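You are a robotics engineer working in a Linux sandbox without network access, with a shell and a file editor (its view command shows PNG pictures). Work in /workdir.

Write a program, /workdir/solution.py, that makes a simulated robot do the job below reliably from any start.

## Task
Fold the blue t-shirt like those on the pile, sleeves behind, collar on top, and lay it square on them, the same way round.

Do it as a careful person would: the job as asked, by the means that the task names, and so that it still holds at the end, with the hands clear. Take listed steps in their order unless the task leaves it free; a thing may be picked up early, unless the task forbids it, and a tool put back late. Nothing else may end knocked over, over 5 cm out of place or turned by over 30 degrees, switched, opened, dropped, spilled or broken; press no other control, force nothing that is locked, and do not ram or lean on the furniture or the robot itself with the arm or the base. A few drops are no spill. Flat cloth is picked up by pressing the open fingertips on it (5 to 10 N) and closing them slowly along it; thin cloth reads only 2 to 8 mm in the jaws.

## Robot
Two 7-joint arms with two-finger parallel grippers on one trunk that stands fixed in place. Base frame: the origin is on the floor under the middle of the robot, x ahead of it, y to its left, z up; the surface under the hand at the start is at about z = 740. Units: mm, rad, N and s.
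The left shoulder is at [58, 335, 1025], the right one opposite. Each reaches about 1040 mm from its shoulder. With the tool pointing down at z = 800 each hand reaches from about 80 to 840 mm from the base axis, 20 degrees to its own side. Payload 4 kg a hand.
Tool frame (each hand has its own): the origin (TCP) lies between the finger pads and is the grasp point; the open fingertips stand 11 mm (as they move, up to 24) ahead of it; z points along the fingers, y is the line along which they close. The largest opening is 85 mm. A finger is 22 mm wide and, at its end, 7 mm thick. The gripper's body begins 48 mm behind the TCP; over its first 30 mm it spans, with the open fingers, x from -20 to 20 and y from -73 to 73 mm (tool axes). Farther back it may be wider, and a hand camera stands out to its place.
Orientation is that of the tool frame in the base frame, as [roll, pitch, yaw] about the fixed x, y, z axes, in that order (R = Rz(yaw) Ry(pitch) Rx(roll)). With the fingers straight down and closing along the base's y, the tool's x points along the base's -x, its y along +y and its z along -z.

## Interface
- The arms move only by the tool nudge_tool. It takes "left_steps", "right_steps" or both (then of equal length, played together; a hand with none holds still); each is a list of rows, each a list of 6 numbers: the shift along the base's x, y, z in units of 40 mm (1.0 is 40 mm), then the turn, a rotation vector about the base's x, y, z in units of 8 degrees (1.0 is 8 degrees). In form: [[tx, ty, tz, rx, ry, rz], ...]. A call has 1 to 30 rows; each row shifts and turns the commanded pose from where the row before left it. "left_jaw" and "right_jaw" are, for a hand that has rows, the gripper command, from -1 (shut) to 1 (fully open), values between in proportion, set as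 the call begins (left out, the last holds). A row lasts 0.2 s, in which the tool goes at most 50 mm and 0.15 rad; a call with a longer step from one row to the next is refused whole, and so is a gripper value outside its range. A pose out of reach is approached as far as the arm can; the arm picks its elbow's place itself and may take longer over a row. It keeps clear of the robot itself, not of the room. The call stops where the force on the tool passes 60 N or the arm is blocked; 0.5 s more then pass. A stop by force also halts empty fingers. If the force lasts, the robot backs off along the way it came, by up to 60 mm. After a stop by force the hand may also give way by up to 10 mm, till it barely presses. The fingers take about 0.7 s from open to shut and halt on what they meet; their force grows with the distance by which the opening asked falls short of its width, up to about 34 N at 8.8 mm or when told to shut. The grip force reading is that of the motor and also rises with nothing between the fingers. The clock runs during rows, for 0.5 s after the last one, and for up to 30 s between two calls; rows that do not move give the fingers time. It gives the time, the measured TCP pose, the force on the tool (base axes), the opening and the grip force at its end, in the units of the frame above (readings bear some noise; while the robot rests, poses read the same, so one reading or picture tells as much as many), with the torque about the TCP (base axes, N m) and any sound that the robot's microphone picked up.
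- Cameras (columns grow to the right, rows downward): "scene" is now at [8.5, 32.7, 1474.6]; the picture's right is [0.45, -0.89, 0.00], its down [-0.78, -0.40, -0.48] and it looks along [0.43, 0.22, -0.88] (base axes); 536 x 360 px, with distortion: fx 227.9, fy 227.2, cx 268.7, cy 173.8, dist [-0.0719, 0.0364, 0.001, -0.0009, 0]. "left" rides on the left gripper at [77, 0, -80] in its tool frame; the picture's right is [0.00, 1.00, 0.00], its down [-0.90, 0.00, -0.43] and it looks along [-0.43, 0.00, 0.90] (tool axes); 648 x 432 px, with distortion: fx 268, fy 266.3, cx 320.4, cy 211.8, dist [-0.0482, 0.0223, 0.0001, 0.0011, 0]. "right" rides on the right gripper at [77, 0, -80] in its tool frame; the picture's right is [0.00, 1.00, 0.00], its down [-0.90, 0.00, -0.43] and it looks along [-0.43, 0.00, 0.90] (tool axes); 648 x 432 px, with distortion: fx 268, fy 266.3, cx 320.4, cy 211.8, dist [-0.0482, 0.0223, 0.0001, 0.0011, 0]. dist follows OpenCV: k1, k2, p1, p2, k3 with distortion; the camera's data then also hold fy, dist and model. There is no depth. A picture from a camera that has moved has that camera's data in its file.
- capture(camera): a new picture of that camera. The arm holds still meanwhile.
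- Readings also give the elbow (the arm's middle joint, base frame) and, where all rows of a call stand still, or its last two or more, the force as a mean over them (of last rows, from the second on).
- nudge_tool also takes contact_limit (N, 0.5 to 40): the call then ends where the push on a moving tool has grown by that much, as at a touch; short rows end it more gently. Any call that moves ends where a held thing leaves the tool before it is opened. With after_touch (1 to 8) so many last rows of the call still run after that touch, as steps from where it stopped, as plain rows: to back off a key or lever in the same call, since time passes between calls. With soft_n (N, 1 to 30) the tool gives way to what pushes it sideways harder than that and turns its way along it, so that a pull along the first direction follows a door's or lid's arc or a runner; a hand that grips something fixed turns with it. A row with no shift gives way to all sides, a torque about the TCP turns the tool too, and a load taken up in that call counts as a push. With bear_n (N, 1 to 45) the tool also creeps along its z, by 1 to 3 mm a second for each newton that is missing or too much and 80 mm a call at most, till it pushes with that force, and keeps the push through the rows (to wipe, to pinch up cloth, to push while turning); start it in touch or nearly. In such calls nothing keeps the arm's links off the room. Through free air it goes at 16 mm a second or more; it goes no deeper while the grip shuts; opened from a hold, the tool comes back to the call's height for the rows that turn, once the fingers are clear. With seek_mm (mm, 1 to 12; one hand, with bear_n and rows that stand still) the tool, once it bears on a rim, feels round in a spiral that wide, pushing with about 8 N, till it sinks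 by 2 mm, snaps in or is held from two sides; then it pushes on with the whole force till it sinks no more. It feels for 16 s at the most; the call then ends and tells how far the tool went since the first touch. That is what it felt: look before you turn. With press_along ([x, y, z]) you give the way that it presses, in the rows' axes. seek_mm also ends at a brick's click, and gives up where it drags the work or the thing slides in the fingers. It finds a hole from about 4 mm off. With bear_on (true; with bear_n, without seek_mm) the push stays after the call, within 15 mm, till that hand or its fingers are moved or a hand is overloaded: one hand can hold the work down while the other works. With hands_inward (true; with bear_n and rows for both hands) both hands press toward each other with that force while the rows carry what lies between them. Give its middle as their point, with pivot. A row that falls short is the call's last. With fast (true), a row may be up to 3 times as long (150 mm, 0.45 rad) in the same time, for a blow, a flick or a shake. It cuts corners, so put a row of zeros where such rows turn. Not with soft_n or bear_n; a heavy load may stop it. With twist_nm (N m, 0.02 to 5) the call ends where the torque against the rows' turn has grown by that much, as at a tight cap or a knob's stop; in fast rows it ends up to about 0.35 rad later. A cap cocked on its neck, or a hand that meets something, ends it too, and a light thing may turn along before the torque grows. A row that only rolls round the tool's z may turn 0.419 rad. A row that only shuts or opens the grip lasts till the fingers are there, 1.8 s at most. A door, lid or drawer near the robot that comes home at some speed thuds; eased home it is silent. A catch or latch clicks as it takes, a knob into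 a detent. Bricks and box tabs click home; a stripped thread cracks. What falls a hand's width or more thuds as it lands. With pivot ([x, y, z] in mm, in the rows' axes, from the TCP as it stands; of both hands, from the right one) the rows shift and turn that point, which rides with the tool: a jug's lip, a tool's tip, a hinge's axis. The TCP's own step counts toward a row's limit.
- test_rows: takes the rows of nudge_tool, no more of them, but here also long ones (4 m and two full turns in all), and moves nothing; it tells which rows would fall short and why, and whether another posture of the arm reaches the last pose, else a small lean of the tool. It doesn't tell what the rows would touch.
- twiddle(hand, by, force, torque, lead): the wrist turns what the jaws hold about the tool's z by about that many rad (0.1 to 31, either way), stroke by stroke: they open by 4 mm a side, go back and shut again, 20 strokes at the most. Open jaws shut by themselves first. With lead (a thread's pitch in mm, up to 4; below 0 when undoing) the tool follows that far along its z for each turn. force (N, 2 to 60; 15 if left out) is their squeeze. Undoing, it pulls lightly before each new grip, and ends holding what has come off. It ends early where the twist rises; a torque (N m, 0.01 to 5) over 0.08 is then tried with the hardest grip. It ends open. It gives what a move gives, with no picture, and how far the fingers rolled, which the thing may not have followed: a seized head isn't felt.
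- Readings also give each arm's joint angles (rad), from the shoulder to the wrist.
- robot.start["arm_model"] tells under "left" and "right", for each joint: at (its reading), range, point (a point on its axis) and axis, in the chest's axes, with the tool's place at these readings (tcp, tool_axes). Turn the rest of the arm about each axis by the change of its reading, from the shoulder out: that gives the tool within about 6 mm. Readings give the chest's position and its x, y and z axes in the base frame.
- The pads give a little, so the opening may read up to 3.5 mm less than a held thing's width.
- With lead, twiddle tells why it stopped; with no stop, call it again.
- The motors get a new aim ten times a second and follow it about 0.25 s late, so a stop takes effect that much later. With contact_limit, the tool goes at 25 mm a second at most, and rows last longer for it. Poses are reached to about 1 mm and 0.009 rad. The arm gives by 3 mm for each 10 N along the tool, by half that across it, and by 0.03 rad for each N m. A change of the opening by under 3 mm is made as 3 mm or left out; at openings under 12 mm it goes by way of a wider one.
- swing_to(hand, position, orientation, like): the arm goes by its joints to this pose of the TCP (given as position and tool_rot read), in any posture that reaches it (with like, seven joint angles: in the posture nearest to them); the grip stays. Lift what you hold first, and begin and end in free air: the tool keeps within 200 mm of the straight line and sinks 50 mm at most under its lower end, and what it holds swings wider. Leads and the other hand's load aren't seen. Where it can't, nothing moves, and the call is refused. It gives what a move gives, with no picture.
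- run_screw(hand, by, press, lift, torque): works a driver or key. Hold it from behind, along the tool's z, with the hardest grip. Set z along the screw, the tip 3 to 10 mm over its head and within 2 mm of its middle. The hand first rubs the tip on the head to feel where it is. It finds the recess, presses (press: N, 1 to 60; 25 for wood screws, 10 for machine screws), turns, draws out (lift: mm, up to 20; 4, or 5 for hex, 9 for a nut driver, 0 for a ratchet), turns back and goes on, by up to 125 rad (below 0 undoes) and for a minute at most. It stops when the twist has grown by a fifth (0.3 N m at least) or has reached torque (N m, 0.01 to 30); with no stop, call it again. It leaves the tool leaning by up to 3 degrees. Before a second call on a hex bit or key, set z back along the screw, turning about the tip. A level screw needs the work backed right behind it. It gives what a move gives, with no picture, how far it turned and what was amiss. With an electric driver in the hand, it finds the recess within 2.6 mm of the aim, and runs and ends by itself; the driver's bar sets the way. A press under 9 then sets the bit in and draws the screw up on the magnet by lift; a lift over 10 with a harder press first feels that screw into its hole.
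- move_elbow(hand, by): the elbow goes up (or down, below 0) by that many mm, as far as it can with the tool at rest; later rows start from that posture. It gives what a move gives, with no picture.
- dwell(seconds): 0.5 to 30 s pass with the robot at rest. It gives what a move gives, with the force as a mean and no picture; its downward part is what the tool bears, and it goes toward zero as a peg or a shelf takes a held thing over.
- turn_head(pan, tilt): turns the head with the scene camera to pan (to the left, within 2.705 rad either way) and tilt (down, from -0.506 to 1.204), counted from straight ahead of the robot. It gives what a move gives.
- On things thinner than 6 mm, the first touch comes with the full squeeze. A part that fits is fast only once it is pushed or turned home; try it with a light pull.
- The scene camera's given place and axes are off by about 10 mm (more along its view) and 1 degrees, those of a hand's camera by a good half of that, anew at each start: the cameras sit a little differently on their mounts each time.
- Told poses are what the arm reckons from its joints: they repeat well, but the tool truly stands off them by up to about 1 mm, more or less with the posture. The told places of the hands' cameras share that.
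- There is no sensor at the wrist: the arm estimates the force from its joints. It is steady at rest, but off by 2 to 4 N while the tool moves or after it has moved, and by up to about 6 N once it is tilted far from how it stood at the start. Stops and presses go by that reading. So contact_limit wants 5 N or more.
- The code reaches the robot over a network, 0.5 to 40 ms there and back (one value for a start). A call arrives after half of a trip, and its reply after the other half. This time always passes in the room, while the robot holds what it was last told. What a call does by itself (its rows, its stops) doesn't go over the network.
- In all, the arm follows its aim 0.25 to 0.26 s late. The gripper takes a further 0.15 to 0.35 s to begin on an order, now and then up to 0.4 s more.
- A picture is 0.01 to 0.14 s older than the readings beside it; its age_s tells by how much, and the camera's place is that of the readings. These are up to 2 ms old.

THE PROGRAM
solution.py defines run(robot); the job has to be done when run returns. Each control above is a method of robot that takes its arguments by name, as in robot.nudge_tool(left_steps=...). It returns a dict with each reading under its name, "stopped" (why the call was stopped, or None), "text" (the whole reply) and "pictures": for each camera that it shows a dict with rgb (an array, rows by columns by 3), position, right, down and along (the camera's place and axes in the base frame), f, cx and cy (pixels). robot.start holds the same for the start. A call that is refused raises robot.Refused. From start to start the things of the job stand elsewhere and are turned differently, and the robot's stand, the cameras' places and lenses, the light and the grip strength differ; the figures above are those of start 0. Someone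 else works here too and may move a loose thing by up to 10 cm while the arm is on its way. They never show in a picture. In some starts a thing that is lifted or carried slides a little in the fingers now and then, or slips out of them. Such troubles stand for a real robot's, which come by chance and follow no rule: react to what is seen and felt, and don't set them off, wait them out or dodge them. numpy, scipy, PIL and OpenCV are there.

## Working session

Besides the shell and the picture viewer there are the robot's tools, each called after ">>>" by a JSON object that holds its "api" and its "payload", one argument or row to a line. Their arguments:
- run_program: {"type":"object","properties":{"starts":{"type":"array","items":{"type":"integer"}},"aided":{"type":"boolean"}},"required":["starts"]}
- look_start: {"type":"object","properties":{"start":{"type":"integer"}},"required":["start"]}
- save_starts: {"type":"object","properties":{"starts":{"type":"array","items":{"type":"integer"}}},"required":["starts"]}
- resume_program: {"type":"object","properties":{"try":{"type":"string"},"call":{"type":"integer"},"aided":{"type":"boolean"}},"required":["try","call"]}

Start 0 reads:
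time_s: 0.0
left_position: [482.9, 249.3, 1041.2]
left_tool_rot: [3.141, 0.0, -3.14]
left_contact_force: [0.0, 0.0, 0.0]
left_torque: [0.0, 0.0, 0.0]
left_width: 85.2
left_grip_force: 0.0
left_joint angles: [-0.468, 0.482, -1.026, 1.487, 0.414, 1.405, 2.566]
left_elbow: [226.0, 423.0, 1400.1]
right_position: [481.3, -252.5, 999.7]
right_tool_rot: [-3.142, 0.002, -3.141]
right_contact_force: [0.0, 0.0, 0.0]
right_torque: [0.0, 0.0, 0.0]
right_width: 85.2
right_grip_force: 0.1
right_joint angles: [-0.557, 0.614, -1.223, 1.588, 0.588, 1.358, 2.405]
right_elbow: [257.2, -463.8, 1372.2]
chest position: [-0.0, -0.1, 1024.7]
chest axes: [[1.0, 0.0004, 0.0], [-0.0004, 1.0, 0.0], [0.0, 0.0, 1.0]]
head pan, tilt: [0.469, 1.07]
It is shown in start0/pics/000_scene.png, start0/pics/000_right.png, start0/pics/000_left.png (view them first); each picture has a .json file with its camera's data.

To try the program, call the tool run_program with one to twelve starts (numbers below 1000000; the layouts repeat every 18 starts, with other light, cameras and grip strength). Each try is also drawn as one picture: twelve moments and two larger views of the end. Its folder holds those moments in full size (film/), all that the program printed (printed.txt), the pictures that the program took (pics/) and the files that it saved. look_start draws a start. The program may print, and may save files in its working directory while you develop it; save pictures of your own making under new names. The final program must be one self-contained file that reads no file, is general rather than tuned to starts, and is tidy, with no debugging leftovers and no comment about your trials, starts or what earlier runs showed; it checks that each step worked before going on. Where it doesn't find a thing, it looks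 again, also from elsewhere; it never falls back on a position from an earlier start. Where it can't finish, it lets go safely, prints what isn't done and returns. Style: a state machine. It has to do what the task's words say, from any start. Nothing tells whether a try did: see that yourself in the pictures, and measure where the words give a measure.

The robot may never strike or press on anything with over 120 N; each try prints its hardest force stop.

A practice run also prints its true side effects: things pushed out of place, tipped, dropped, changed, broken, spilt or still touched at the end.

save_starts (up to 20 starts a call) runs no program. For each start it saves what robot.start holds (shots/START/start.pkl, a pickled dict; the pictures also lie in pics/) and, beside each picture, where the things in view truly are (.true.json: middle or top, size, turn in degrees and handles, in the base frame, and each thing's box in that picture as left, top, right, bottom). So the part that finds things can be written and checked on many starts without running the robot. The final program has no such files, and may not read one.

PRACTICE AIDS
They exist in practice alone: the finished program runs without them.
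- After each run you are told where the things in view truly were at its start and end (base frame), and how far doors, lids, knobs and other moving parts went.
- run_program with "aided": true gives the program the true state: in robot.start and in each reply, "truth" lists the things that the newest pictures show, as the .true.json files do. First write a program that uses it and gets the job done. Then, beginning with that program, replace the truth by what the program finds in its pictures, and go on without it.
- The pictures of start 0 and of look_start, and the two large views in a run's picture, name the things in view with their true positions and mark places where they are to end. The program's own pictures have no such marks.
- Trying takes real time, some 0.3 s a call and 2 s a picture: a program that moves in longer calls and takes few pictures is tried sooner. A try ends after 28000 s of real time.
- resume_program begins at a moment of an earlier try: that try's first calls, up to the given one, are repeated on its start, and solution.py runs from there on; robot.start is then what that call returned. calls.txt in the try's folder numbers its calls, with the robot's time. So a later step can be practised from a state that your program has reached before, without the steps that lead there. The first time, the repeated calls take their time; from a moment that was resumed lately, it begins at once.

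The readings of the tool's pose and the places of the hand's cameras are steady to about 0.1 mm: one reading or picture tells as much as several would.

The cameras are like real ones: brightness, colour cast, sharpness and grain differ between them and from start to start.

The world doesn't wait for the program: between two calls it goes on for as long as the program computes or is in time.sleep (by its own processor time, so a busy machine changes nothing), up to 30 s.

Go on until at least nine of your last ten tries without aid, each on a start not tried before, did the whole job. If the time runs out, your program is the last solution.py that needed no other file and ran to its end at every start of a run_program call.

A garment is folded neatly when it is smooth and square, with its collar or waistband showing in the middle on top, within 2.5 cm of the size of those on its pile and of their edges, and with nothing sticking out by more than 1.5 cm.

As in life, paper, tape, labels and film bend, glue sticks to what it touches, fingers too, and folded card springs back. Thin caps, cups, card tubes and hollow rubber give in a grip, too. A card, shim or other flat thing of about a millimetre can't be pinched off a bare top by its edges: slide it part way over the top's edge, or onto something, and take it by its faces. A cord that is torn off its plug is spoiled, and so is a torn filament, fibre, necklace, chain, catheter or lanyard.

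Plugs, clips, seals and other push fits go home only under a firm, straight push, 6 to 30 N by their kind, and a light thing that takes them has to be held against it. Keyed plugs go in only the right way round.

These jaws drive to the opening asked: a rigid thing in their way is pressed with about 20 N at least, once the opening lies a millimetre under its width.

```bash
cd /workdir; ls -laR . | head -50; cat start0/pics/*.json; nproc; python3 -c "import numpy, scipy, cv2, PIL; print(numpy.__version__, scipy.__version__, cv2.__version__, PIL.__version__)"; python3 --version
```

```text
.:
total 16
drwxr-xr-x  4 agent agent 4096 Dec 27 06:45 .
drwxr-xr-x 22 root  root  4096 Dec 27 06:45 ..
drwxr-xr-x  2 agent agent 4096 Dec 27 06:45 pics
drwxr-xr-x  3 agent agent 4096 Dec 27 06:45 start0

./pics:
total 8
drwxr-xr-x 2 agent agent 4096 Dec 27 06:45 .
drwxr-xr-x 4 agent agent 4096 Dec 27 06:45 ..

./start0:
total 12
drwxr-xr-x 3 agent agent 4096 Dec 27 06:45 .
drwxr-xr-x 4 agent agent 4096 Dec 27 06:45 ..
drwxr-xr-x 2 agent agent 4096 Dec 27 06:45 pics

./start0/pics:
total 904
drwxr-xr-x 2 agent agent   4096 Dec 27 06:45 .
drwxr-xr-x 3 agent agent   4096 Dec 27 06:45 ..
-rw-r--r-- 1 agent agent    273 Jan  1  1970 000_left.json
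-rw-r--r-- 1 agent agent 328463 Jan  1  1970 000_left.png
-rw-r--r-- 1 agent agent    273 Jan  1  1970 000_right.json
-rw-r--r-- 1 agent agent 309630 Jan  1  1970 000_right.png
-rw-r--r-- 1 agent agent    270 Jan  1  1970 000_scene.json
-rw-r--r-- 1 agent agent 259488 Jan  1  1970 000_scene.png
{"position": [405.9, 248.8, 1121.9], "right": [-0.0013, 1.0, -0.0017], "down": [0.9029, 0.0019, 0.4297], "along": [0.4297, -0.0009, -0.9029], "f": 268.0, "cx": 320.4, "cy": 211.8, "fy": 266.3, "dist": [-0.0482, 0.0223, 0.0001, 0.0011, 0], "model": "radial", "age_s": 0.021}{"position": [404.5, -252.8, 1080.9], "right": [-0.0006, 1.0, -0.0012], "down": [0.9025, 0.001, 0.4307], "along": [0.4307, -0.0009, -0.9025], "f": 268.0, "cx": 320.4, "cy": 211.8, "fy": 266.3, "dist": [-0.0482, 0.0223, 0.0001, 0.0011, 0], "model": "radial", "age_s": 0.045}{"position": [8.5, 32.7, 1474.6], "right": [0.4525, -0.8918, 0.0], "down": [-0.7825, -0.3971, -0.4796], "along": [0.4277, 0.217, -0.8775], "f": 227.9, "cx": 268.7, "cy": 173.8, "fy": 227.2, "dist": [-0.0719, 0.0364, 0.001, -0.0009, 0], "model": "radial", "age_s": 0.027}2
2.3.5 1.16.1 4.12.0 12.3.0
Python 3.13.15
```

View /workdir/start0/pics/000_scene.png

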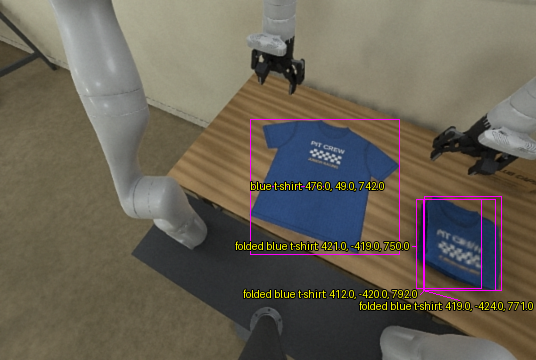

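View /workdir/start0/pics/000_left.png

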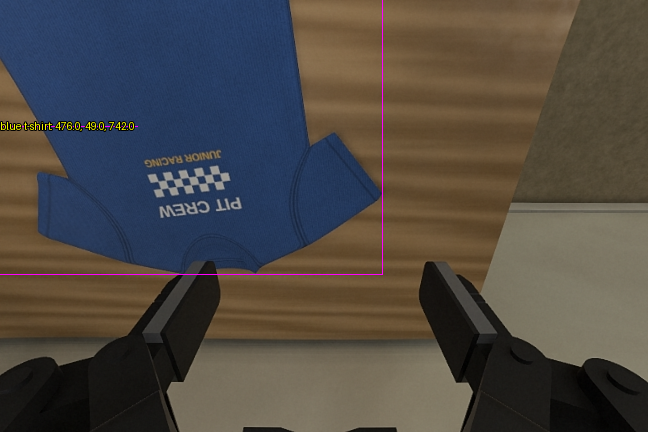

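View /workdir/start0/pics/000_right.png

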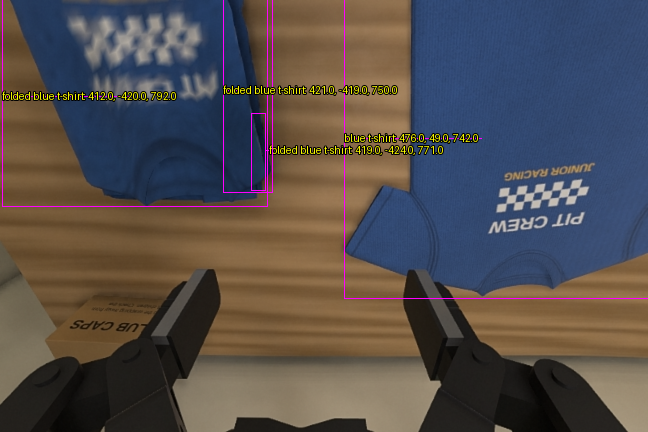

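>>> {"api": "save_starts", "payload": {
  "starts": [0,1,2,3,4,5,6,7,8,9,10,11,12,13,14,15,16,17]
}}

```text
shots/0: start.pkl, pics/000_scene.true.json, pics/000_right.true.json, pics/000_left.true.json
shots/1: start.pkl, pics/000_scene.true.json, pics/000_right.true.json, pics/000_left.true.json
shots/2: start.pkl, pics/000_scene.true.json, pics/000_right.true.json, pics/000_left.true.json
shots/3: start.pkl, pics/000_scene.true.json, pics/000_right.true.json, pics/000_left.true.json
shots/4: start.pkl, pics/000_scene.true.json, pics/000_right.true.json, pics/000_left.true.json
shots/5: start.pkl, pics/000_scene.true.json, pics/000_right.true.json, pics/000_left.true.json
shots/6: start.pkl, pics/000_scene.true.json, pics/000_right.true.json, pics/000_left.true.json
shots/7: start.pkl, pics/000_scene.true.json, pics/000_right.true.json, pics/000_left.true.json
shots/8: start.pkl, pics/000_scene.true.json, pics/000_right.true.json, pics/000_left.true.json
shots/9: start.pkl, pics/000_scene.true.json, pics/000_right.true.json, pics/000_left.true.json
shots/10: start.pkl, pics/000_scene.true.json, pics/000_right.true.json, pics/000_left.true.json
shots/11: start.pkl, pics/000_scene.true.json, pics/000_right.true.json, pics/000_left.true.json
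shots/12: start.pkl, pics/000_scene.true.json, pics/000_right.true.json, pics/000_left.true.json
shots/13: start.pkl, pics/000_scene.true.json, pics/000_right.true.json, pics/000_left.true.json
shots/14: start.pkl, pics/000_scene.true.json, pics/000_right.true.json, pics/000_left.true.json
shots/15: start.pkl, pics/000_scene.true.json, pics/000_right.true.json, pics/000_left.true.json
shots/16: start.pkl, pics/000_scene.true.json, pics/000_right.true.json, pics/000_left.true.json
shots/17: start.pkl, pics/000_scene.true.json, pics/000_right.true.json, pics/000_left.true.json
```

>>> {"api": "look_start", "payload": {
  "start": 1
}}

```text
time_s: 0.0
left_position: [539.0, 67.9, 1067.7]
left_tool_rot: [3.142, 0.0, -3.142]
left_contact_force: [0.0, 0.0, 0.0]
left_torque: [0.0, 0.0, 0.0]
left_width: 85.3
left_grip_force: 0.0
left_joint angles: [0.305, 0.618, -0.419, 0.972, 0.237, 1.592, 2.494]
left_elbow: [292.0, 263.0, 1368.9]
right_position: [509.6, -379.6, 1076.7]
right_tool_rot: [3.142, 0.002, -3.14]
right_contact_force: [0.0, 0.0, 0.0]
right_torque: [0.0, 0.0, 0.0]
right_width: 85.3
right_grip_force: 0.1
right_joint angles: [0.559, 0.469, 1.098, 1.372, -0.415, 1.543, -2.637]
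right_elbow: [231.1, -234.0, 1397.0]
chest position: [-0.0, -0.0, 1024.8]
chest axes: [[1.0, 0.0004, 0.0], [-0.0004, 1.0, 0.0], [0.0, 0.0, 1.0]]
head pan, tilt: [-0.524, 1.047]
pictures: runs/002_start1/pics/000_scene.png, runs/002_start1/pics/000_right.png, runs/002_start1/pics/000_left.png
```

```bash
cd /workdir; cat shots/0/pics/000_scene.true.json; echo; ls shots/0/pics; python3 -c "
import pickle
s=pickle.load(open('shots/0/start.pkl','rb'))
for k,v in s.items():
    if k=='pictures':
        for c,p in v.items(): print(c,{a:(b if a!='rgb' else b.shape) for a,b in p.items()})
    else: print(k,':',v)
"
python3 -c "
import cv2, numpy as np
ims=[cv2.imread(f'shots/{i}/pics/000_scene.png') for i in range(18)]
for i,m in enumerate(ims): cv2.putText(m,str(i),(5,25),0,0.9,(0,255,255),2)
for k in range(2):
    cv2.imwrite(f'/tmp/m{k}.png',np.vstack([np.hstack(ims[9*k+3*r:9*k+3*r+3]) for r in range(3)]))
"
```

```text
{"time_s": 0.0, "things": [{"name": "blue t-shirt", "centre": [476.0, 49.0, 742.0], "corners": [[195.0, 197.0, 742.0], [242.0, -165.0, 743.0], [637.0, -207.0, 742.0], [567.0, 338.0, 743.0]], "top_z": 748.0, "own_corners": [[195.0, 197.0, 742.0], [242.0, -165.0, 743.0], [637.0, -207.0, 742.0], [567.0, 338.0, 743.0]], "lies_open": 1.0, "neck": [698.0, 78.0, 742.0], "box": [250, 119, 399, 254]}, {"name": "folded blue t-shirt", "centre": [412.0, -420.0, 792.0], "size": [215.0, 244.0, 21.0], "yaw": -88.0, "tilt": 0, "foot_top_z": [781.0, 802.0], "box": [424, 196, 501, 290]}, {"name": "folded blue t-shirt", "centre": [419.0, -424.0, 771.0], "size": [215.0, 244.0, 21.0], "yaw": -87.0, "tilt": 0, "foot_top_z": [759.0, 783.0], "box": [423, 199, 495, 290]}, {"name": "folded blue t-shirt", "centre": [421.0, -419.0, 750.0], "size": [215.0, 244.0, 21.0], "yaw": -90.0, "tilt":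 0, "foot_top_z": [738.0, 762.0], "box": [416, 199, 481, 288]}]}
000_left.json
000_left.png
000_left.true.json
000_right.json
000_right.png
000_right.true.json
000_scene.json
000_scene.png
000_scene.true.json
stopped : None
text : time_s: 0.0
left_position: [482.9, 249.3, 1041.2]
left_tool_rot: [3.141, 0.0, -3.14]
left_contact_force: [0.0, 0.0, 0.0]
left_torque: [0.0, 0.0, 0.0]
left_width: 85.2
left_grip_force: 0.0
left_joint angles: [-0.468, 0.482, -1.026, 1.487, 0.414, 1.405, 2.566]
left_elbow: [226.0, 423.0, 1400.1]
right_position: [481.3, -252.5, 999.7]
right_tool_rot: [-3.142, 0.002, -3.141]
right_contact_force: [0.0, 0.0, 0.0]
right_torque: [0.0, 0.0, 0.0]
right_width: 85.2
right_grip_force: 0.1
right_joint angles: [-0.557, 0.614, -1.223, 1.588, 0.588, 1.358, 2.405]
right_elbow: [257.2, -463.8, 1372.2]
chest position: [-0.0, -0.1, 1024.7]
chest axes: [[1.0, 0.0004, 0.0], [-0.0004, 1.0, 0.0], [0.0, 0.0, 1.0]]
head pan, tilt: [0.469, 1.07]
time_s : 0.0
left_position : [482.9, 249.3, 1041.2]
left_tool_rot : [3.141, 0.0, -3.14]
left_contact_force : [0.0, 0.0, 0.0]
left_torque : [0.0, 0.0, 0.0]
left_width : 85.2
left_grip_force : 0.0
left_joint angles : [-0.468, 0.482, -1.026, 1.487, 0.414, 1.405, 2.566]
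left_elbow : [226.0, 423.0, 1400.1]
right_position : [481.3, -252.5, 999.7]
right_tool_rot : [-3.142, 0.002, -3.141]
right_contact_force : [0.0, 0.0, 0.0]
right_torque : [0.0, 0.0, 0.0]
right_width : 85.2
right_grip_force : 0.1
right_joint angles : [-0.557, 0.614, -1.223, 1.588, 0.588, 1.358, 2.405]
right_elbow : [257.2, -463.8, 1372.2]
chest position : [-0.0, -0.1, 1024.7]
chest axes : [[1.0, 0.0004, 0.0], [-0.0004, 1.0, 0.0], [0.0, 0.0, 1.0]]
head pan, tilt : [0.469, 1.07]
scene {'position': array([   8.5,   32.7, 1474.6]), 'right': array([ 0.4525, -0.8918,  0.    ]), 'down': array([-0.7825, -0.3971, -0.4796]), 'along': array([ 0.4277,  0.217 , -0.8775]), 'f': 227.9, 'cx': 268.7, 'cy': 173.8, 'fy': 227.2, 'dist': array([-0.0719,  0.0364,  0.001 , -0.0009,  0.    ]), 'model': 'radial', 'age_s': 0.027, 'rgb': (360, 536, 3)}
right {'position': array([ 404.5, -252.8, 1080.9]), 'right': array([-6.0e-04,  1.0e+00, -1.2e-03]), 'down': array([0.9025, 0.001 , 0.4307]), 'along': array([ 4.307e-01, -9.000e-04, -9.025e-01]), 'f': 268.0, 'cx': 320.4, 'cy': 211.8, 'fy': 266.3, 'dist': array([-0.0482,  0.0223,  0.0001,  0.0011,  0.    ]), 'model': 'radial', 'age_s': 0.045, 'rgb': (432, 648, 3)}
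left {'position': array([ 405.9,  248.8, 1121.9]), 'right': array([-0.0013,  1.    , -0.0017]), 'down': array([0.9029, 0.0019, 0.4297]), 'along': array([ 4.297e-01, -9.000e-04, -9.029e-01]), 'f': 268.0, 'cx': 320.4, 'cy': 211.8, 'fy': 266.3, 'dist': array([-0.0482,  0.0223,  0.0001,  0.0011,  0.    ]), 'model': 'radial', 'age_s': 0.021, 'rgb': (432, 648, 3)}
arm_model : {'left': {'at': [-0.46722, 0.48223, -1.02573, 1.48685, 0.41347, 1.40499, 2.56528], 'range': [[-3.05433, 3.05433], [-2.19911, 2.19911], [-3.05433, 3.05433], [0.03491, 2.53073], [-3.05433, 3.05433], [-2.04204, 2.04204], [-3.05433, 3.05433]], 'point': [[60.0, 330.0, -128.4], [57.6, 334.8, 0.0], [141.8, 384.4, 186.4], [226.1, 423.3, 375.3], [395.7, 306.2, 343.4], [483.2, 249.2, 325.9], [483.1, 249.0, 158.4]], 'axis': [[0.0, 0.0, -1.0], [-0.4505, 0.8928, 0.0], [0.414, 0.2089, 0.886], [0.4428, 0.8042, -0.3965], [0.8272, -0.537, -0.1654], [0.5445, 0.8388, -0.0002], [-0.0003, -0.0001, -1.0]], 'slides': [False, False, False, False, False, False, False], 'tcp': [483.0, 249.0, 16.4], 'tool_axes': [[-1.0, -0.0006, 0.0003], [-0.0006, 1.0, -0.0001], [-0.0003, -0.0001, -1.0]]}, 'right': {'at': [-0.55711, 0.61383, -1.2233, 1.58895, 0.58783, 1.35752, 2.40559], 'range': [[-3.05433, 3.05433], [-2.19911, 2.19911], [-3.05433, 3.05433], [0.03491, 2.53073], [-3.05433, 3.05433], [-2.04204, 2.04204], [-3.05433, 3.05433]], 'point': [[60.0, -330.0, -128.4], [57.2, -334.6, 0.0], [156.6, -404.0, 172.0], [256.5, -463.7, 347.4], [404.5, -322.5, 306.9], [481.1, -252.8, 284.5], [481.1, -252.7, 117.1]], 'axis': [[0.0, 0.0, 1.0], [0.5287, 0.8488, 0.0], [-0.4889, 0.3046, -0.8175], [-0.4722, 0.6955, 0.5416], [-0.7245, -0.6562, 0.211], [-0.6714, 0.7411, -0.0006], [-0.001, 0.0, 1.0]], 'slides': [False, False, False, False, False, False, False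], 'tcp': [481.3, -252.7, -25.0], 'tool_axes': [[-1.0, -0.0001, -0.001], [-0.0001, 1.0, 0.0], [0.001, 0.0, -1.0]]}}
```

View /tmp/m0.png

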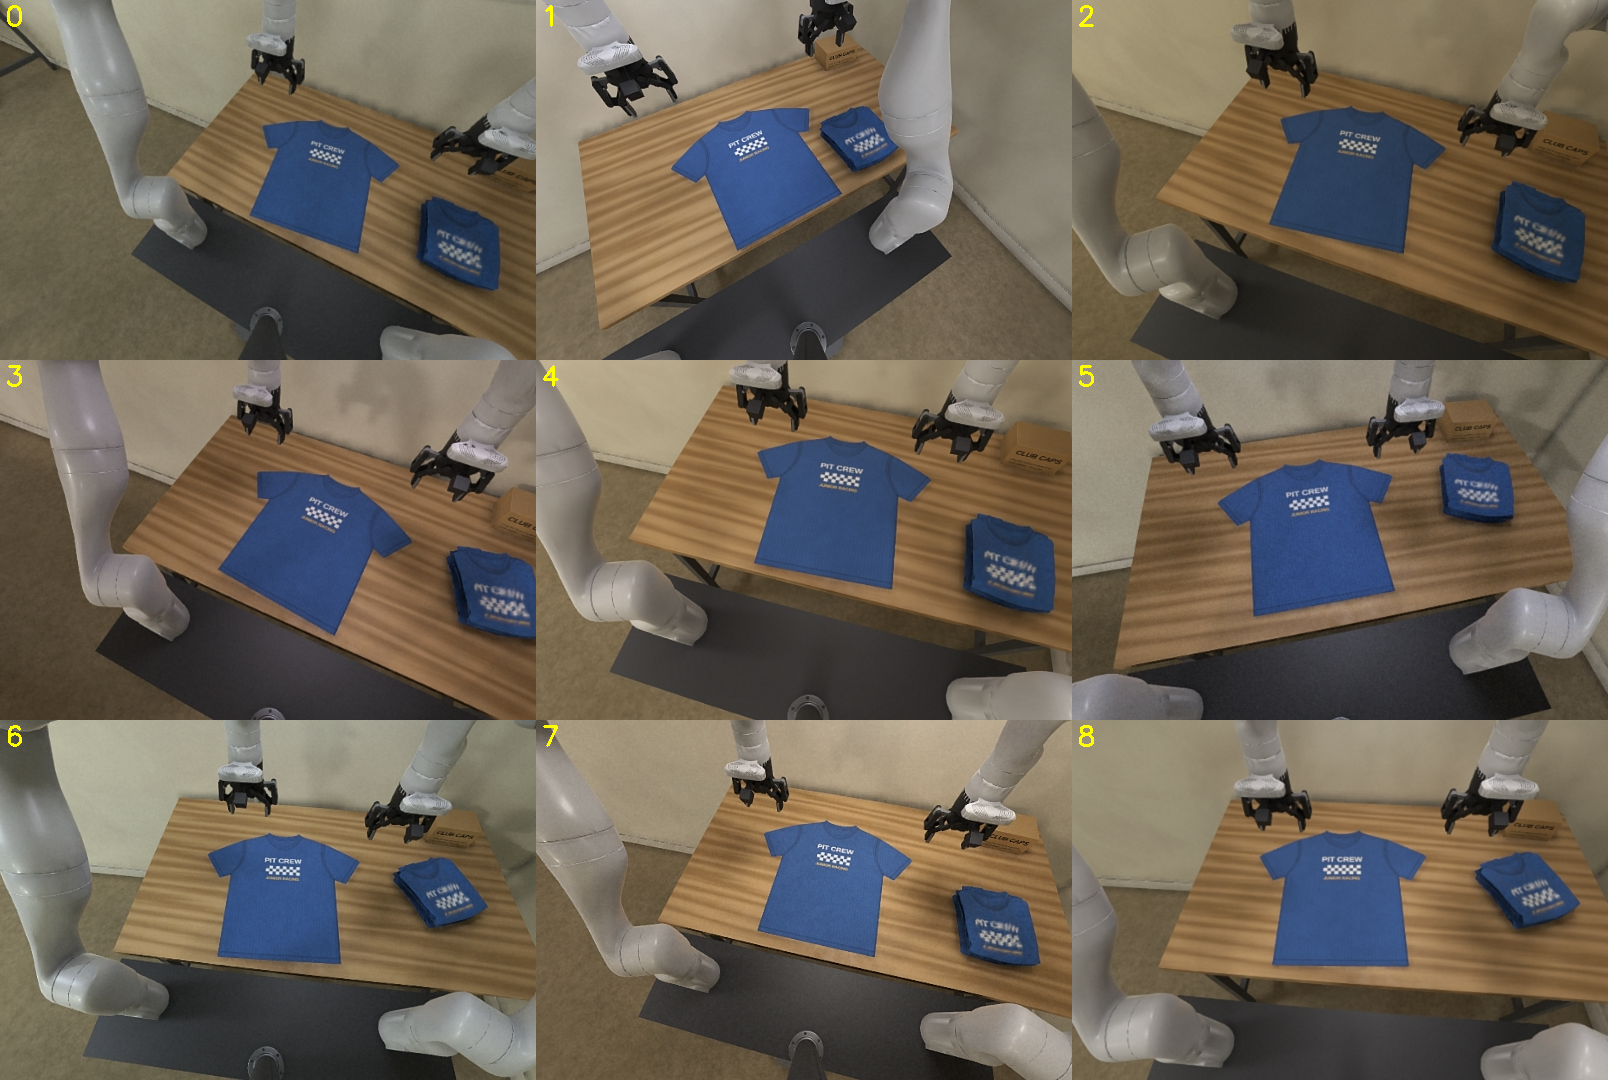

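View /tmp/m1.png

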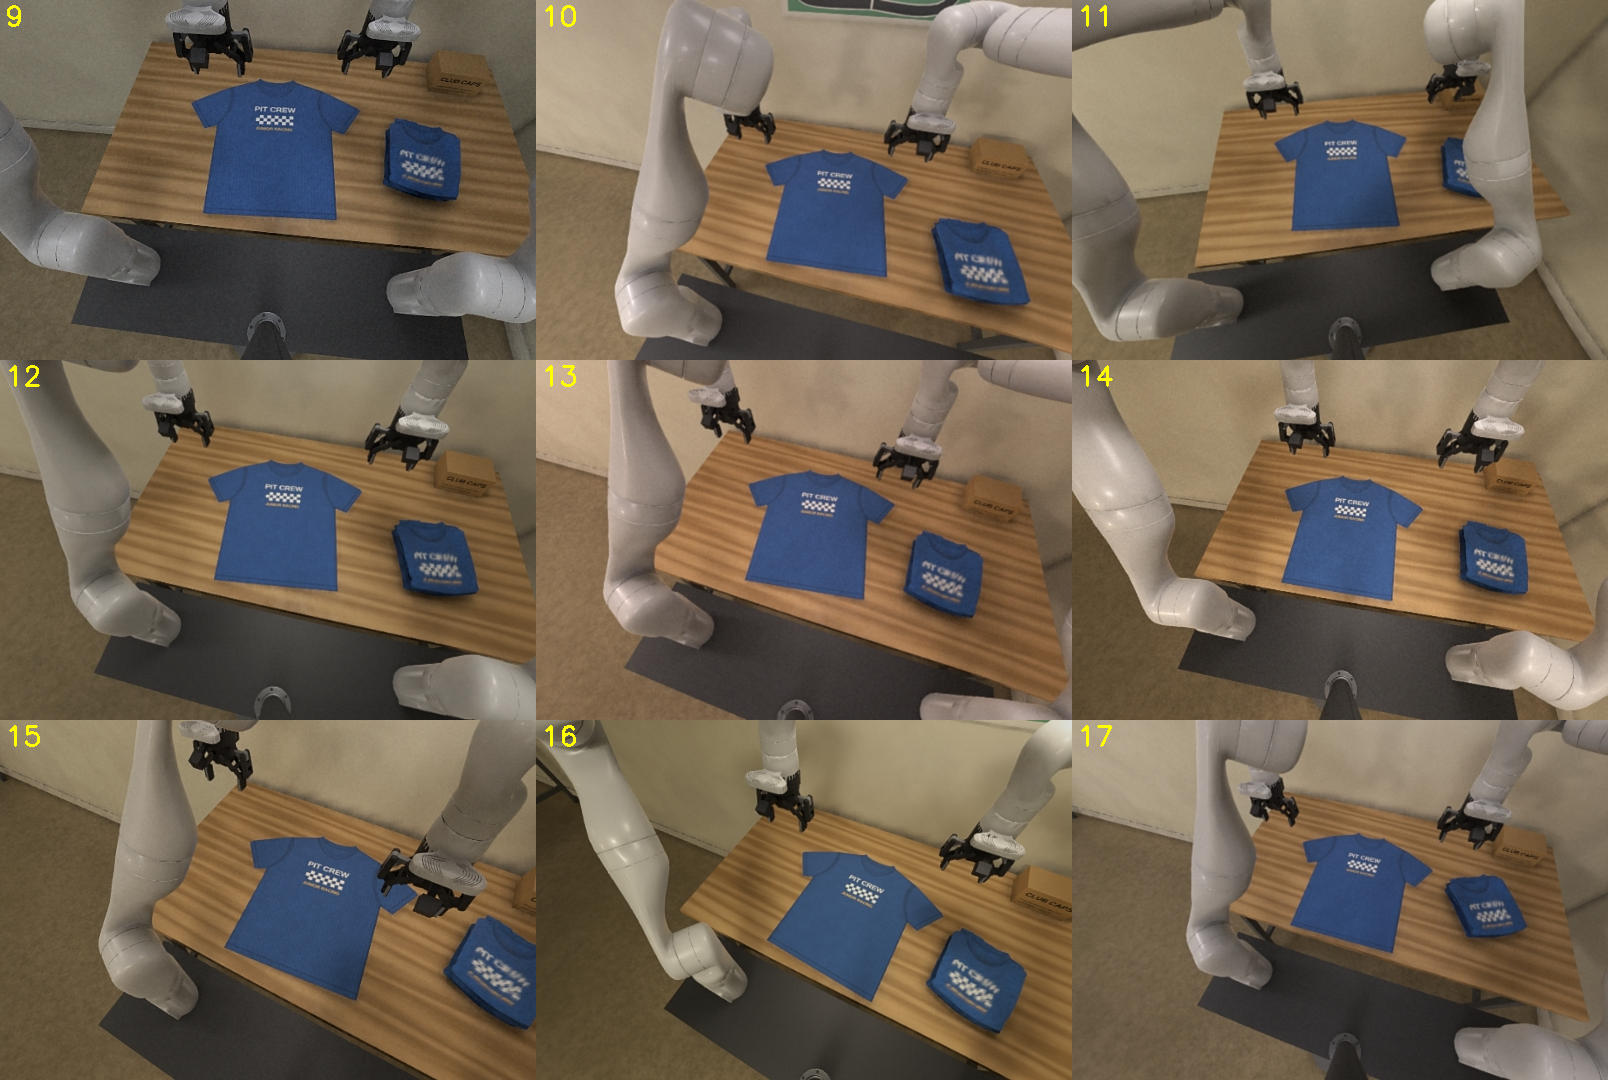

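```bash
cd /workdir; python3 -c "
import json, numpy as np, pickle
for i in range(18):
    t=json.load(open(f'shots/{i}/pics/000_scene.true.json'))['things']
    s=pickle.load(open(f'shots/{i}/start.pkl','rb'))
    sh=[x for x in t if x['name']=='blue t-shirt'][0]
    c=np.array(sh['own_corners']); 
    hem=(c[0]+c[1])/2; n=np.array(sh['neck'])
    d=n-hem
    print(i,'c',sh['centre'],'hem',hem[:2],'neck',n[:2],'ang %.1f'%np.degrees(np.arctan2(d[1],d[0])),'len %.0f hemw %.0f span %.0f'%(np.linalg.norm(d),np.linalg.norm(c[0]-c[1]),np.linalg.norm(c[2]-c[3])),sh['top_z'])
    for x in t:
        if x['name']!='blue t-shirt': print('     ',x['name'],x['centre'],x['size'],x['yaw'],x['foot_top_z'])
    print('     ',s['left_position'],s['right_position'], s['pictures']['scene']['f'], s['pictures']['left']['f'],s['pictures']['scene']['position'])
"
```

```text
0 c [476.0, 49.0, 742.0] hem [218.5  16. ] neck [698.  78.] ang 7.4 len 483 hemw 365 span 549 748.0
      folded blue t-shirt [412.0, -420.0, 792.0] [215.0, 244.0, 21.0] -88.0 [781.0, 802.0]
      folded blue t-shirt [419.0, -424.0, 771.0] [215.0, 244.0, 21.0] -87.0 [759.0, 783.0]
      folded blue t-shirt [421.0, -419.0, 750.0] [215.0, 244.0, 21.0] -90.0 [738.0, 762.0]
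      [482.9, 249.3, 1041.2] [481.3, -252.5, 999.7] 227.9 268.0 [   8.5   32.7 1474.6]
1 c [499.0, -118.0, 742.0] hem [ 239.5 -117.5] neck [ 723. -118.] ang -0.1 len 484 hemw 365 span 548 748.0
      folded blue t-shirt [386.0, -466.0, 792.0] [215.0, 244.0, 21.0] -90.0 [781.0, 802.0]
      folded blue t-shirt [391.0, -471.0, 771.0] [215.0, 244.0, 21.0] -88.0 [759.0, 783.0]
      folded blue t-shirt [394.0, -467.0, 750.0] [215.0, 244.0, 21.0] -91.0 [738.0, 762.0]
      [539.0, 67.9, 1067.7] [509.6, -379.6, 1076.7] 243.2 268.0 [   8.2  -37.1 1476.2]
2 c [545.0, 147.0, 742.0] hem [286.5 118. ] neck [768. 172.] ang 6.4 len 485 hemw 364 span 549 748.0
      folded blue t-shirt [477.0, -385.0, 792.0] [215.0, 244.0, 21.0] -98.0 [781.0, 802.0]
      folded blue t-shirt [478.0, -397.0, 771.0] [215.0, 244.0, 21.0] -97.0 [759.0, 783.0]
      folded blue t-shirt [484.0, -394.0, 750.0] [215.0, 244.0, 21.0] -100.0 [738.0, 762.0]
      [458.8, 292.4, 1058.1] [519.9, -158.1, 974.5] 292.2 268.0 [  18.9   24.3 1480.8]
3 c [476.0, 85.0, 742.0] hem [217.5 111.5] neck [699.  62.] ang -5.9 len 484 hemw 365 span 549 748.0
      folded blue t-shirt [484.0, -431.0, 792.0] [215.0, 244.0, 21.0] -77.0 [781.0, 802.0]
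      folded blue t-shirt [490.0, -431.0, 771.0] [215.0, 244.0, 21.0] -76.0 [759.0, 783.0]
      folded blue t-shirt [495.0, -424.0, 750.0] [215.0, 244.0, 21.0] -78.0 [738.0, 762.0]
      [555.5, 291.3, 978.8] [523.1, -146.4, 1010.5] 278.2 268.0 [  11.3   32.4 1476.7]
4 c [520.0, 61.0, 742.0] hem [260.5  46. ] neck [744.  73.] ang 3.2 len 484 hemw 365 span 549 748.0
      folded blue t-shirt [410.0, -413.0, 792.0] [215.0, 244.0, 21.0] -95.0 [781.0, 802.0]
      folded blue t-shirt [412.0, -423.0, 771.0] [215.0, 244.0, 21.0] -93.0 [759.0, 783.0]
      folded blue t-shirt [417.0, -419.0, 750.0] [215.0, 244.0, 21.0] -96.0 [738.0, 762.0]
      [495.0, 223.5, 1002.8] [521.8, -149.9, 982.0] 290.1 268.0 [  11.8   18.6 1472.8]
5 c [501.0, -20.0, 742.0] hem [241.5 -18. ] neck [725. -21.] ang -0.4 len 484 hemw 364 span 549 748.0
      folded blue t-shirt [505.0, -531.0, 792.0] [215.0, 244.0, 21.0] -110.0 [781.0, 802.0]
      folded blue t-shirt [505.0, -541.0, 771.0] [215.0, 244.0, 21.0] -109.0 [759.0, 783.0]
      folded blue t-shirt [512.0, -535.0, 750.0] [215.0, 244.0, 21.0] -112.0 [738.0, 762.0]
      [514.0, 177.1, 1000.9] [488.1, -239.5, 990.6] 296.2 268.0 [  17.4  -13.4 1476.7]
6 c [471.0, 8.0, 742.0] hem [211.5  -5.5] neck [695.  19.] ang 2.9 len 484 hemw 365 span 549 748.0
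      folded blue t-shirt [493.0, -512.0, 792.0] [215.0, 244.0, 21.0] -65.0 [781.0, 802.0]
      folded blue t-shirt [499.0, -518.0, 771.0] [215.0, 244.0, 21.0] -64.0 [759.0, 783.0]
      folded blue t-shirt [502.0, -510.0, 750.0] [215.0, 244.0, 21.0] -67.0 [738.0, 762.0]
      [531.7, 112.8, 1010.8] [482.3, -249.5, 1009.8] 250.7 268.0 [  16.5    9.1 1475.2]
7 c [481.0, 38.0, 742.0] hem [221.5  38.5] neck [705.  38.] ang -0.1 len 484 hemw 365 span 548 748.0
      folded blue t-shirt [393.0, -487.0, 792.0] [215.0, 244.0, 21.0] -88.0 [781.0, 802.0]
      folded blue t-shirt [399.0, -490.0, 771.0] [215.0, 244.0, 21.0] -87.0 [759.0, 783.0]
      folded blue t-shirt [403.0, -486.0, 750.0] [215.0, 244.0, 21.0] -89.0 [738.0, 762.0]
      [516.5, 256.1, 973.8] [487.2, -240.5, 988.9] 244.5 268.0 [  11.9   16.7 1472.4]
8 c [534.0, 68.0, 742.0] hem [275.  51.] neck [758.  82.] ang 3.7 len 484 hemw 365 span 549 748.0
      folded blue t-shirt [543.0, -484.0, 792.0] [215.0, 244.0, 21.0] -66.0 [781.0, 802.0]
      folded blue t-shirt [549.0, -490.0, 771.0] [215.0, 244.0, 21.0] -65.0 [759.0, 783.0]
      folded blue t-shirt [552.0, -482.0, 750.0] [215.0, 244.0, 21.0] -68.0 [738.0, 762.0]
      [505.8, 199.0, 1016.8] [496.3, -222.1, 1041.9] 289.8 268.0 [  21.8    6.7 1480.2]
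9 c [483.0, 36.0, 742.0] hem [223.5  22.5] neck [707.  47.] ang 2.9 len 484 hemw 365 span 549 748.0
      folded blue t-shirt [434.0, -402.0, 792.0] [215.0, 244.0, 21.0] -100.0 [781.0, 802.0]
      folded blue t-shirt [435.0, -415.0, 771.0] [215.0, 244.0, 21.0] -99.0 [759.0, 783.0]
      folded blue t-shirt [441.0, -412.0, 750.0] [215.0, 244.0, 21.0] -101.0 [738.0, 762.0]
      [433.7, 153.1, 1052.7] [515.9, -170.6, 1004.9] 279.9 268.0 [  11.2    7.4 1470.5]
10 c [539.0, 74.0, 742.0] hem [280.5  49. ] neck [762.  95.] ang 5.5 len 484 hemw 366 span 548 748.0
      folded blue t-shirt [400.0, -375.0, 792.0] [215.0, 244.0, 21.0] -85.0 [781.0, 802.0]
      folded blue t-shirt [407.0, -376.0, 771.0] [215.0, 244.0, 21.0] -84.0 [759.0, 783.0]
      folded blue t-shirt [412.0, -371.0, 750.0] [215.0, 244.0, 21.0] -86.0 [738.0, 762.0]
      [530.4, 328.0, 988.0] [530.5, -115.2, 1017.8] 248.3 268.0 [  26.9   22.2 1489.1]
11 c [500.0, -67.0, 742.0] hem [241.5 -44. ] neck [723. -86.] ang -5.0 len 483 hemw 365 span 549 748.0
      folded blue t-shirt [405.0, -545.0, 792.0] [215.0, 244.0, 21.0] -111.0 [781.0, 802.0]
      folded blue t-shirt [404.0, -554.0, 771.0] [215.0, 244.0, 21.0] -110.0 [759.0, 783.0]
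      folded blue t-shirt [412.0, -548.0, 750.0] [215.0, 244.0, 21.0] -113.0 [738.0, 762.0]
      cap carton [785.0, -670.0, 785.0] [160.0, 110.0, 90.0] -94.0 [740.0, 830.0]
      [531.5, 113.5, 1010.1] [565.8, -420.1, 974.0] 223.4 268.0 [  18.3   -9.6 1477. ]
12 c [501.0, 91.0, 742.0] hem [243.5  59. ] neck [723. 119.] ang 7.1 len 483 hemw 365 span 548 748.0
      folded blue t-shirt [425.0, -389.0, 792.0] [215.0, 244.0, 21.0] -82.0 [781.0, 802.0]
      folded blue t-shirt [432.0, -390.0, 771.0] [215.0, 244.0, 21.0] -81.0 [759.0, 783.0]
      folded blue t-shirt [437.0, -383.0, 750.0] [215.0, 244.0, 21.0] -84.0 [738.0, 762.0]
      [513.5, 359.7, 990.7] [518.3, -163.3, 1022.4] 264.9 268.0 [  16.3   16.1 1476.1]
13 c [517.0, 121.0, 742.0] hem [260.   83.5] neck [739. 154.] ang 8.4 len 484 hemw 365 span 549 748.0
      folded blue t-shirt [435.0, -309.0, 792.0] [215.0, 244.0, 21.0] -97.0 [781.0, 802.0]
      folded blue t-shirt [437.0, -320.0, 771.0] [215.0, 244.0, 21.0] -96.0 [759.0, 783.0]
      folded blue t-shirt [443.0, -317.0, 750.0] [215.0, 244.0, 21.0] -98.0 [738.0, 762.0]
      [552.3, 397.3, 1000.9] [537.2, -81.9, 995.6] 249.6 268.0 [  15.5   22.8 1477.1]
14 c [465.0, 61.0, 742.0] hem [205.5  61.5] neck [689.  61.] ang -0.1 len 484 hemw 365 span 548 747.0
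      folded blue t-shirt [403.0, -443.0, 792.0] [215.0, 244.0, 21.0] -97.0 [781.0, 802.0]
      folded blue t-shirt [404.0, -454.0, 771.0] [215.0, 244.0, 21.0] -95.0 [759.0, 783.0]
      folded blue t-shirt [410.0, -451.0, 750.0] [215.0, 244.0, 21.0] -98.0 [738.0, 762.0]
      [510.5, 186.0, 1029.9] [498.0, -219.4, 1057.5] 231.3 268.0 [  16.2   10.6 1475.1]
15 c [499.0, 147.0, 742.0] hem [240.5 123.5] neck [722. 167.] ang 5.2 len 483 hemw 364 span 549 748.0
      folded blue t-shirt [495.0, -353.0, 792.0] [215.0, 244.0, 21.0] -107.0 [781.0, 802.0]
      folded blue t-shirt [495.0, -365.0, 771.0] [215.0, 244.0, 21.0] -106.0 [759.0, 783.0]
      folded blue t-shirt [503.0, -359.0, 750.0] [215.0, 244.0, 21.0] -109.0 [738.0, 762.0]
      [509.6, 438.4, 1038.9] [373.0, -47.8, 1040.2] 293.5 268.0 [  13.1   37.4 1480.5]
16 c [469.0, 108.0, 742.0] hem [210. 129.] neck [692.  91.] ang -4.5 len 483 hemw 365 span 549 748.0
      folded blue t-shirt [387.0, -291.0, 792.0] [215.0, 244.0, 21.0] -103.0 [781.0, 802.0]
      folded blue t-shirt [387.0, -306.0, 771.0] [215.0, 244.0, 21.0] -102.0 [759.0, 783.0]
      folded blue t-shirt [394.0, -299.0, 750.0] [215.0, 244.0, 21.0] -105.0 [738.0, 762.0]
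      [434.8, 326.0, 1056.6] [528.6, -126.0, 997.9] 251.2 268.0 [  12.7   35.9 1479.6]
17 c [507.0, 124.0, 742.0] hem [247.5 116.5] neck [731. 131.] ang 1.7 len 484 hemw 365 span 549 748.0
      folded blue t-shirt [512.0, -338.0, 792.0] [215.0, 244.0, 21.0] -64.0 [781.0, 802.0]
      folded blue t-shirt [518.0, -343.0, 771.0] [215.0, 244.0, 21.0] -63.0 [759.0, 783.0]
      folded blue t-shirt [520.0, -335.0, 750.0] [215.0, 244.0, 21.0] -66.0 [738.0, 762.0]
      [487.5, 397.1, 984.1] [522.7, -147.4, 1024.6] 230.9 268.0 [  18.5   23.4 1471.7]
```

```bash
cd /workdir; python3 -c "
import cv2, numpy as np
ims=[cv2.imread(f'shots/{i}/pics/000_{c}.png') for i,c in [(1,'right'),(5,'right'),(9,'left'),(11,'right')]]
cv2.imwrite('/tmp/a.png',np.vstack([np.hstack(ims[:2]),np.hstack(ims[2:])]))
"
```

```text
(no output)
```

View /tmp/a.png

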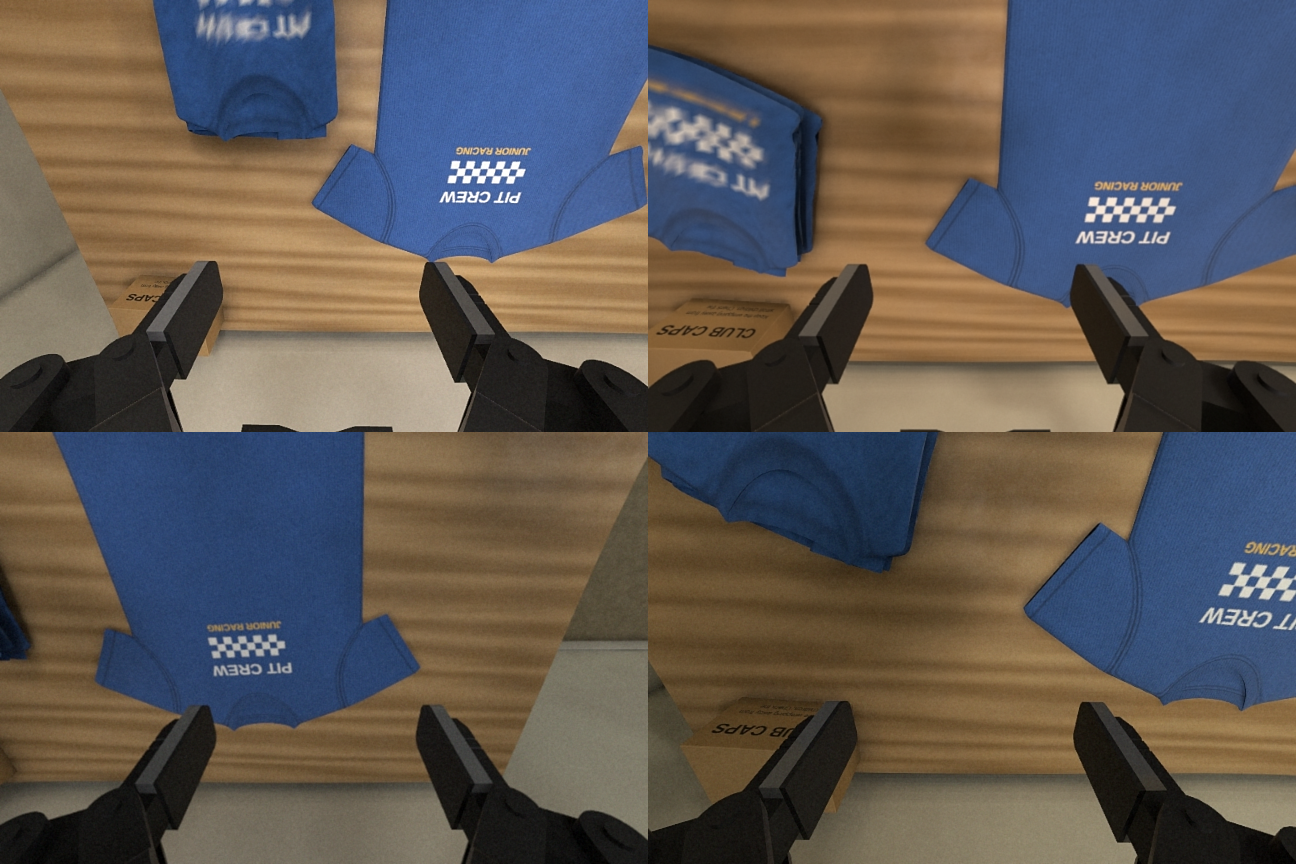

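```bash
mkdir -p /workdir/dev; cd /workdir/dev; cat > vis.py <<'EOF'
import numpy as np, cv2, json, pickle
def load(png):
    p=json.load(open(png[:-4]+'.json'))
    p={k:(np.array(v) if isinstance(v,list) else v) for k,v in p.items()}
    p['rgb']=cv2.imread(png)[:,:,::-1].copy()
    return p
def project(p,P):
    d=np.asarray(P,float)-p['position']
    z=d@p['along']; x=d@p['right']/z; y=d@p['down']/z
    k1,k2,p1,p2,k3=p['dist']; r2=x*x+y*y
    s=1+k1*r2+k2*r2*r2+k3*r2**3
    xd=x*s+2*p1*x*y+p2*(r2+2*x*x); yd=y*s+p1*(r2+2*y*y)+2*p2*x*y
    u=p['f']*xd+p['cx']; v=p['fy']*yd+p['cy']
    bad=(z<=1)|(r2>4)
    return np.where(bad,-1e4,u),np.where(bad,-1e4,v)
def top(p,z=742,x0=100,x1=950,y0=-800,y1=600,res=1.0,grid=True):
    xs=np.arange(x1,x0,-res); ys=np.arange(y1,y0,-res)
    X,Y=np.meshgrid(xs,ys,indexing='ij')
    u,v=project(p,np.stack([X,Y,np.full_like(X,z)],-1))
    im=cv2.remap(p['rgb'][:,:,::-1].copy(),u.astype(np.float32),v.astype(np.float32),cv2.INTER_CUBIC)
    if grid:
        for x in range(int(np.ceil(x0/100))*100,int(x1)+1,100):
            r=int((x1-x)/res); cv2.line(im,(0,r),(im.shape[1],r),(0,200,200),1); cv2.putText(im,str(x),(2,r-2),0,0.4,(0,255,255),1)
        for y in range(int(np.ceil(y0/100))*100,int(y1)+1,100):
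            c=int((y1-y)/res); cv2.line(im,(c,0),(c,im.shape[0]),(0,200,200),1); cv2.putText(im,str(y),(c+2,12),0,0.4,(0,255,255),1)
    return im
EOF
python3 -c "
from vis import *
cv2.imwrite('/tmp/a.png',top(load('../shots/7/pics/000_scene.png'),y0=-1000,y1=700))
cv2.imwrite('/tmp/b.png',top(load('../shots/14/pics/000_left.png'),y0=-400,y1=500,x0=150,x1=800,res=0.7))
"
```

```text
(no output)
```

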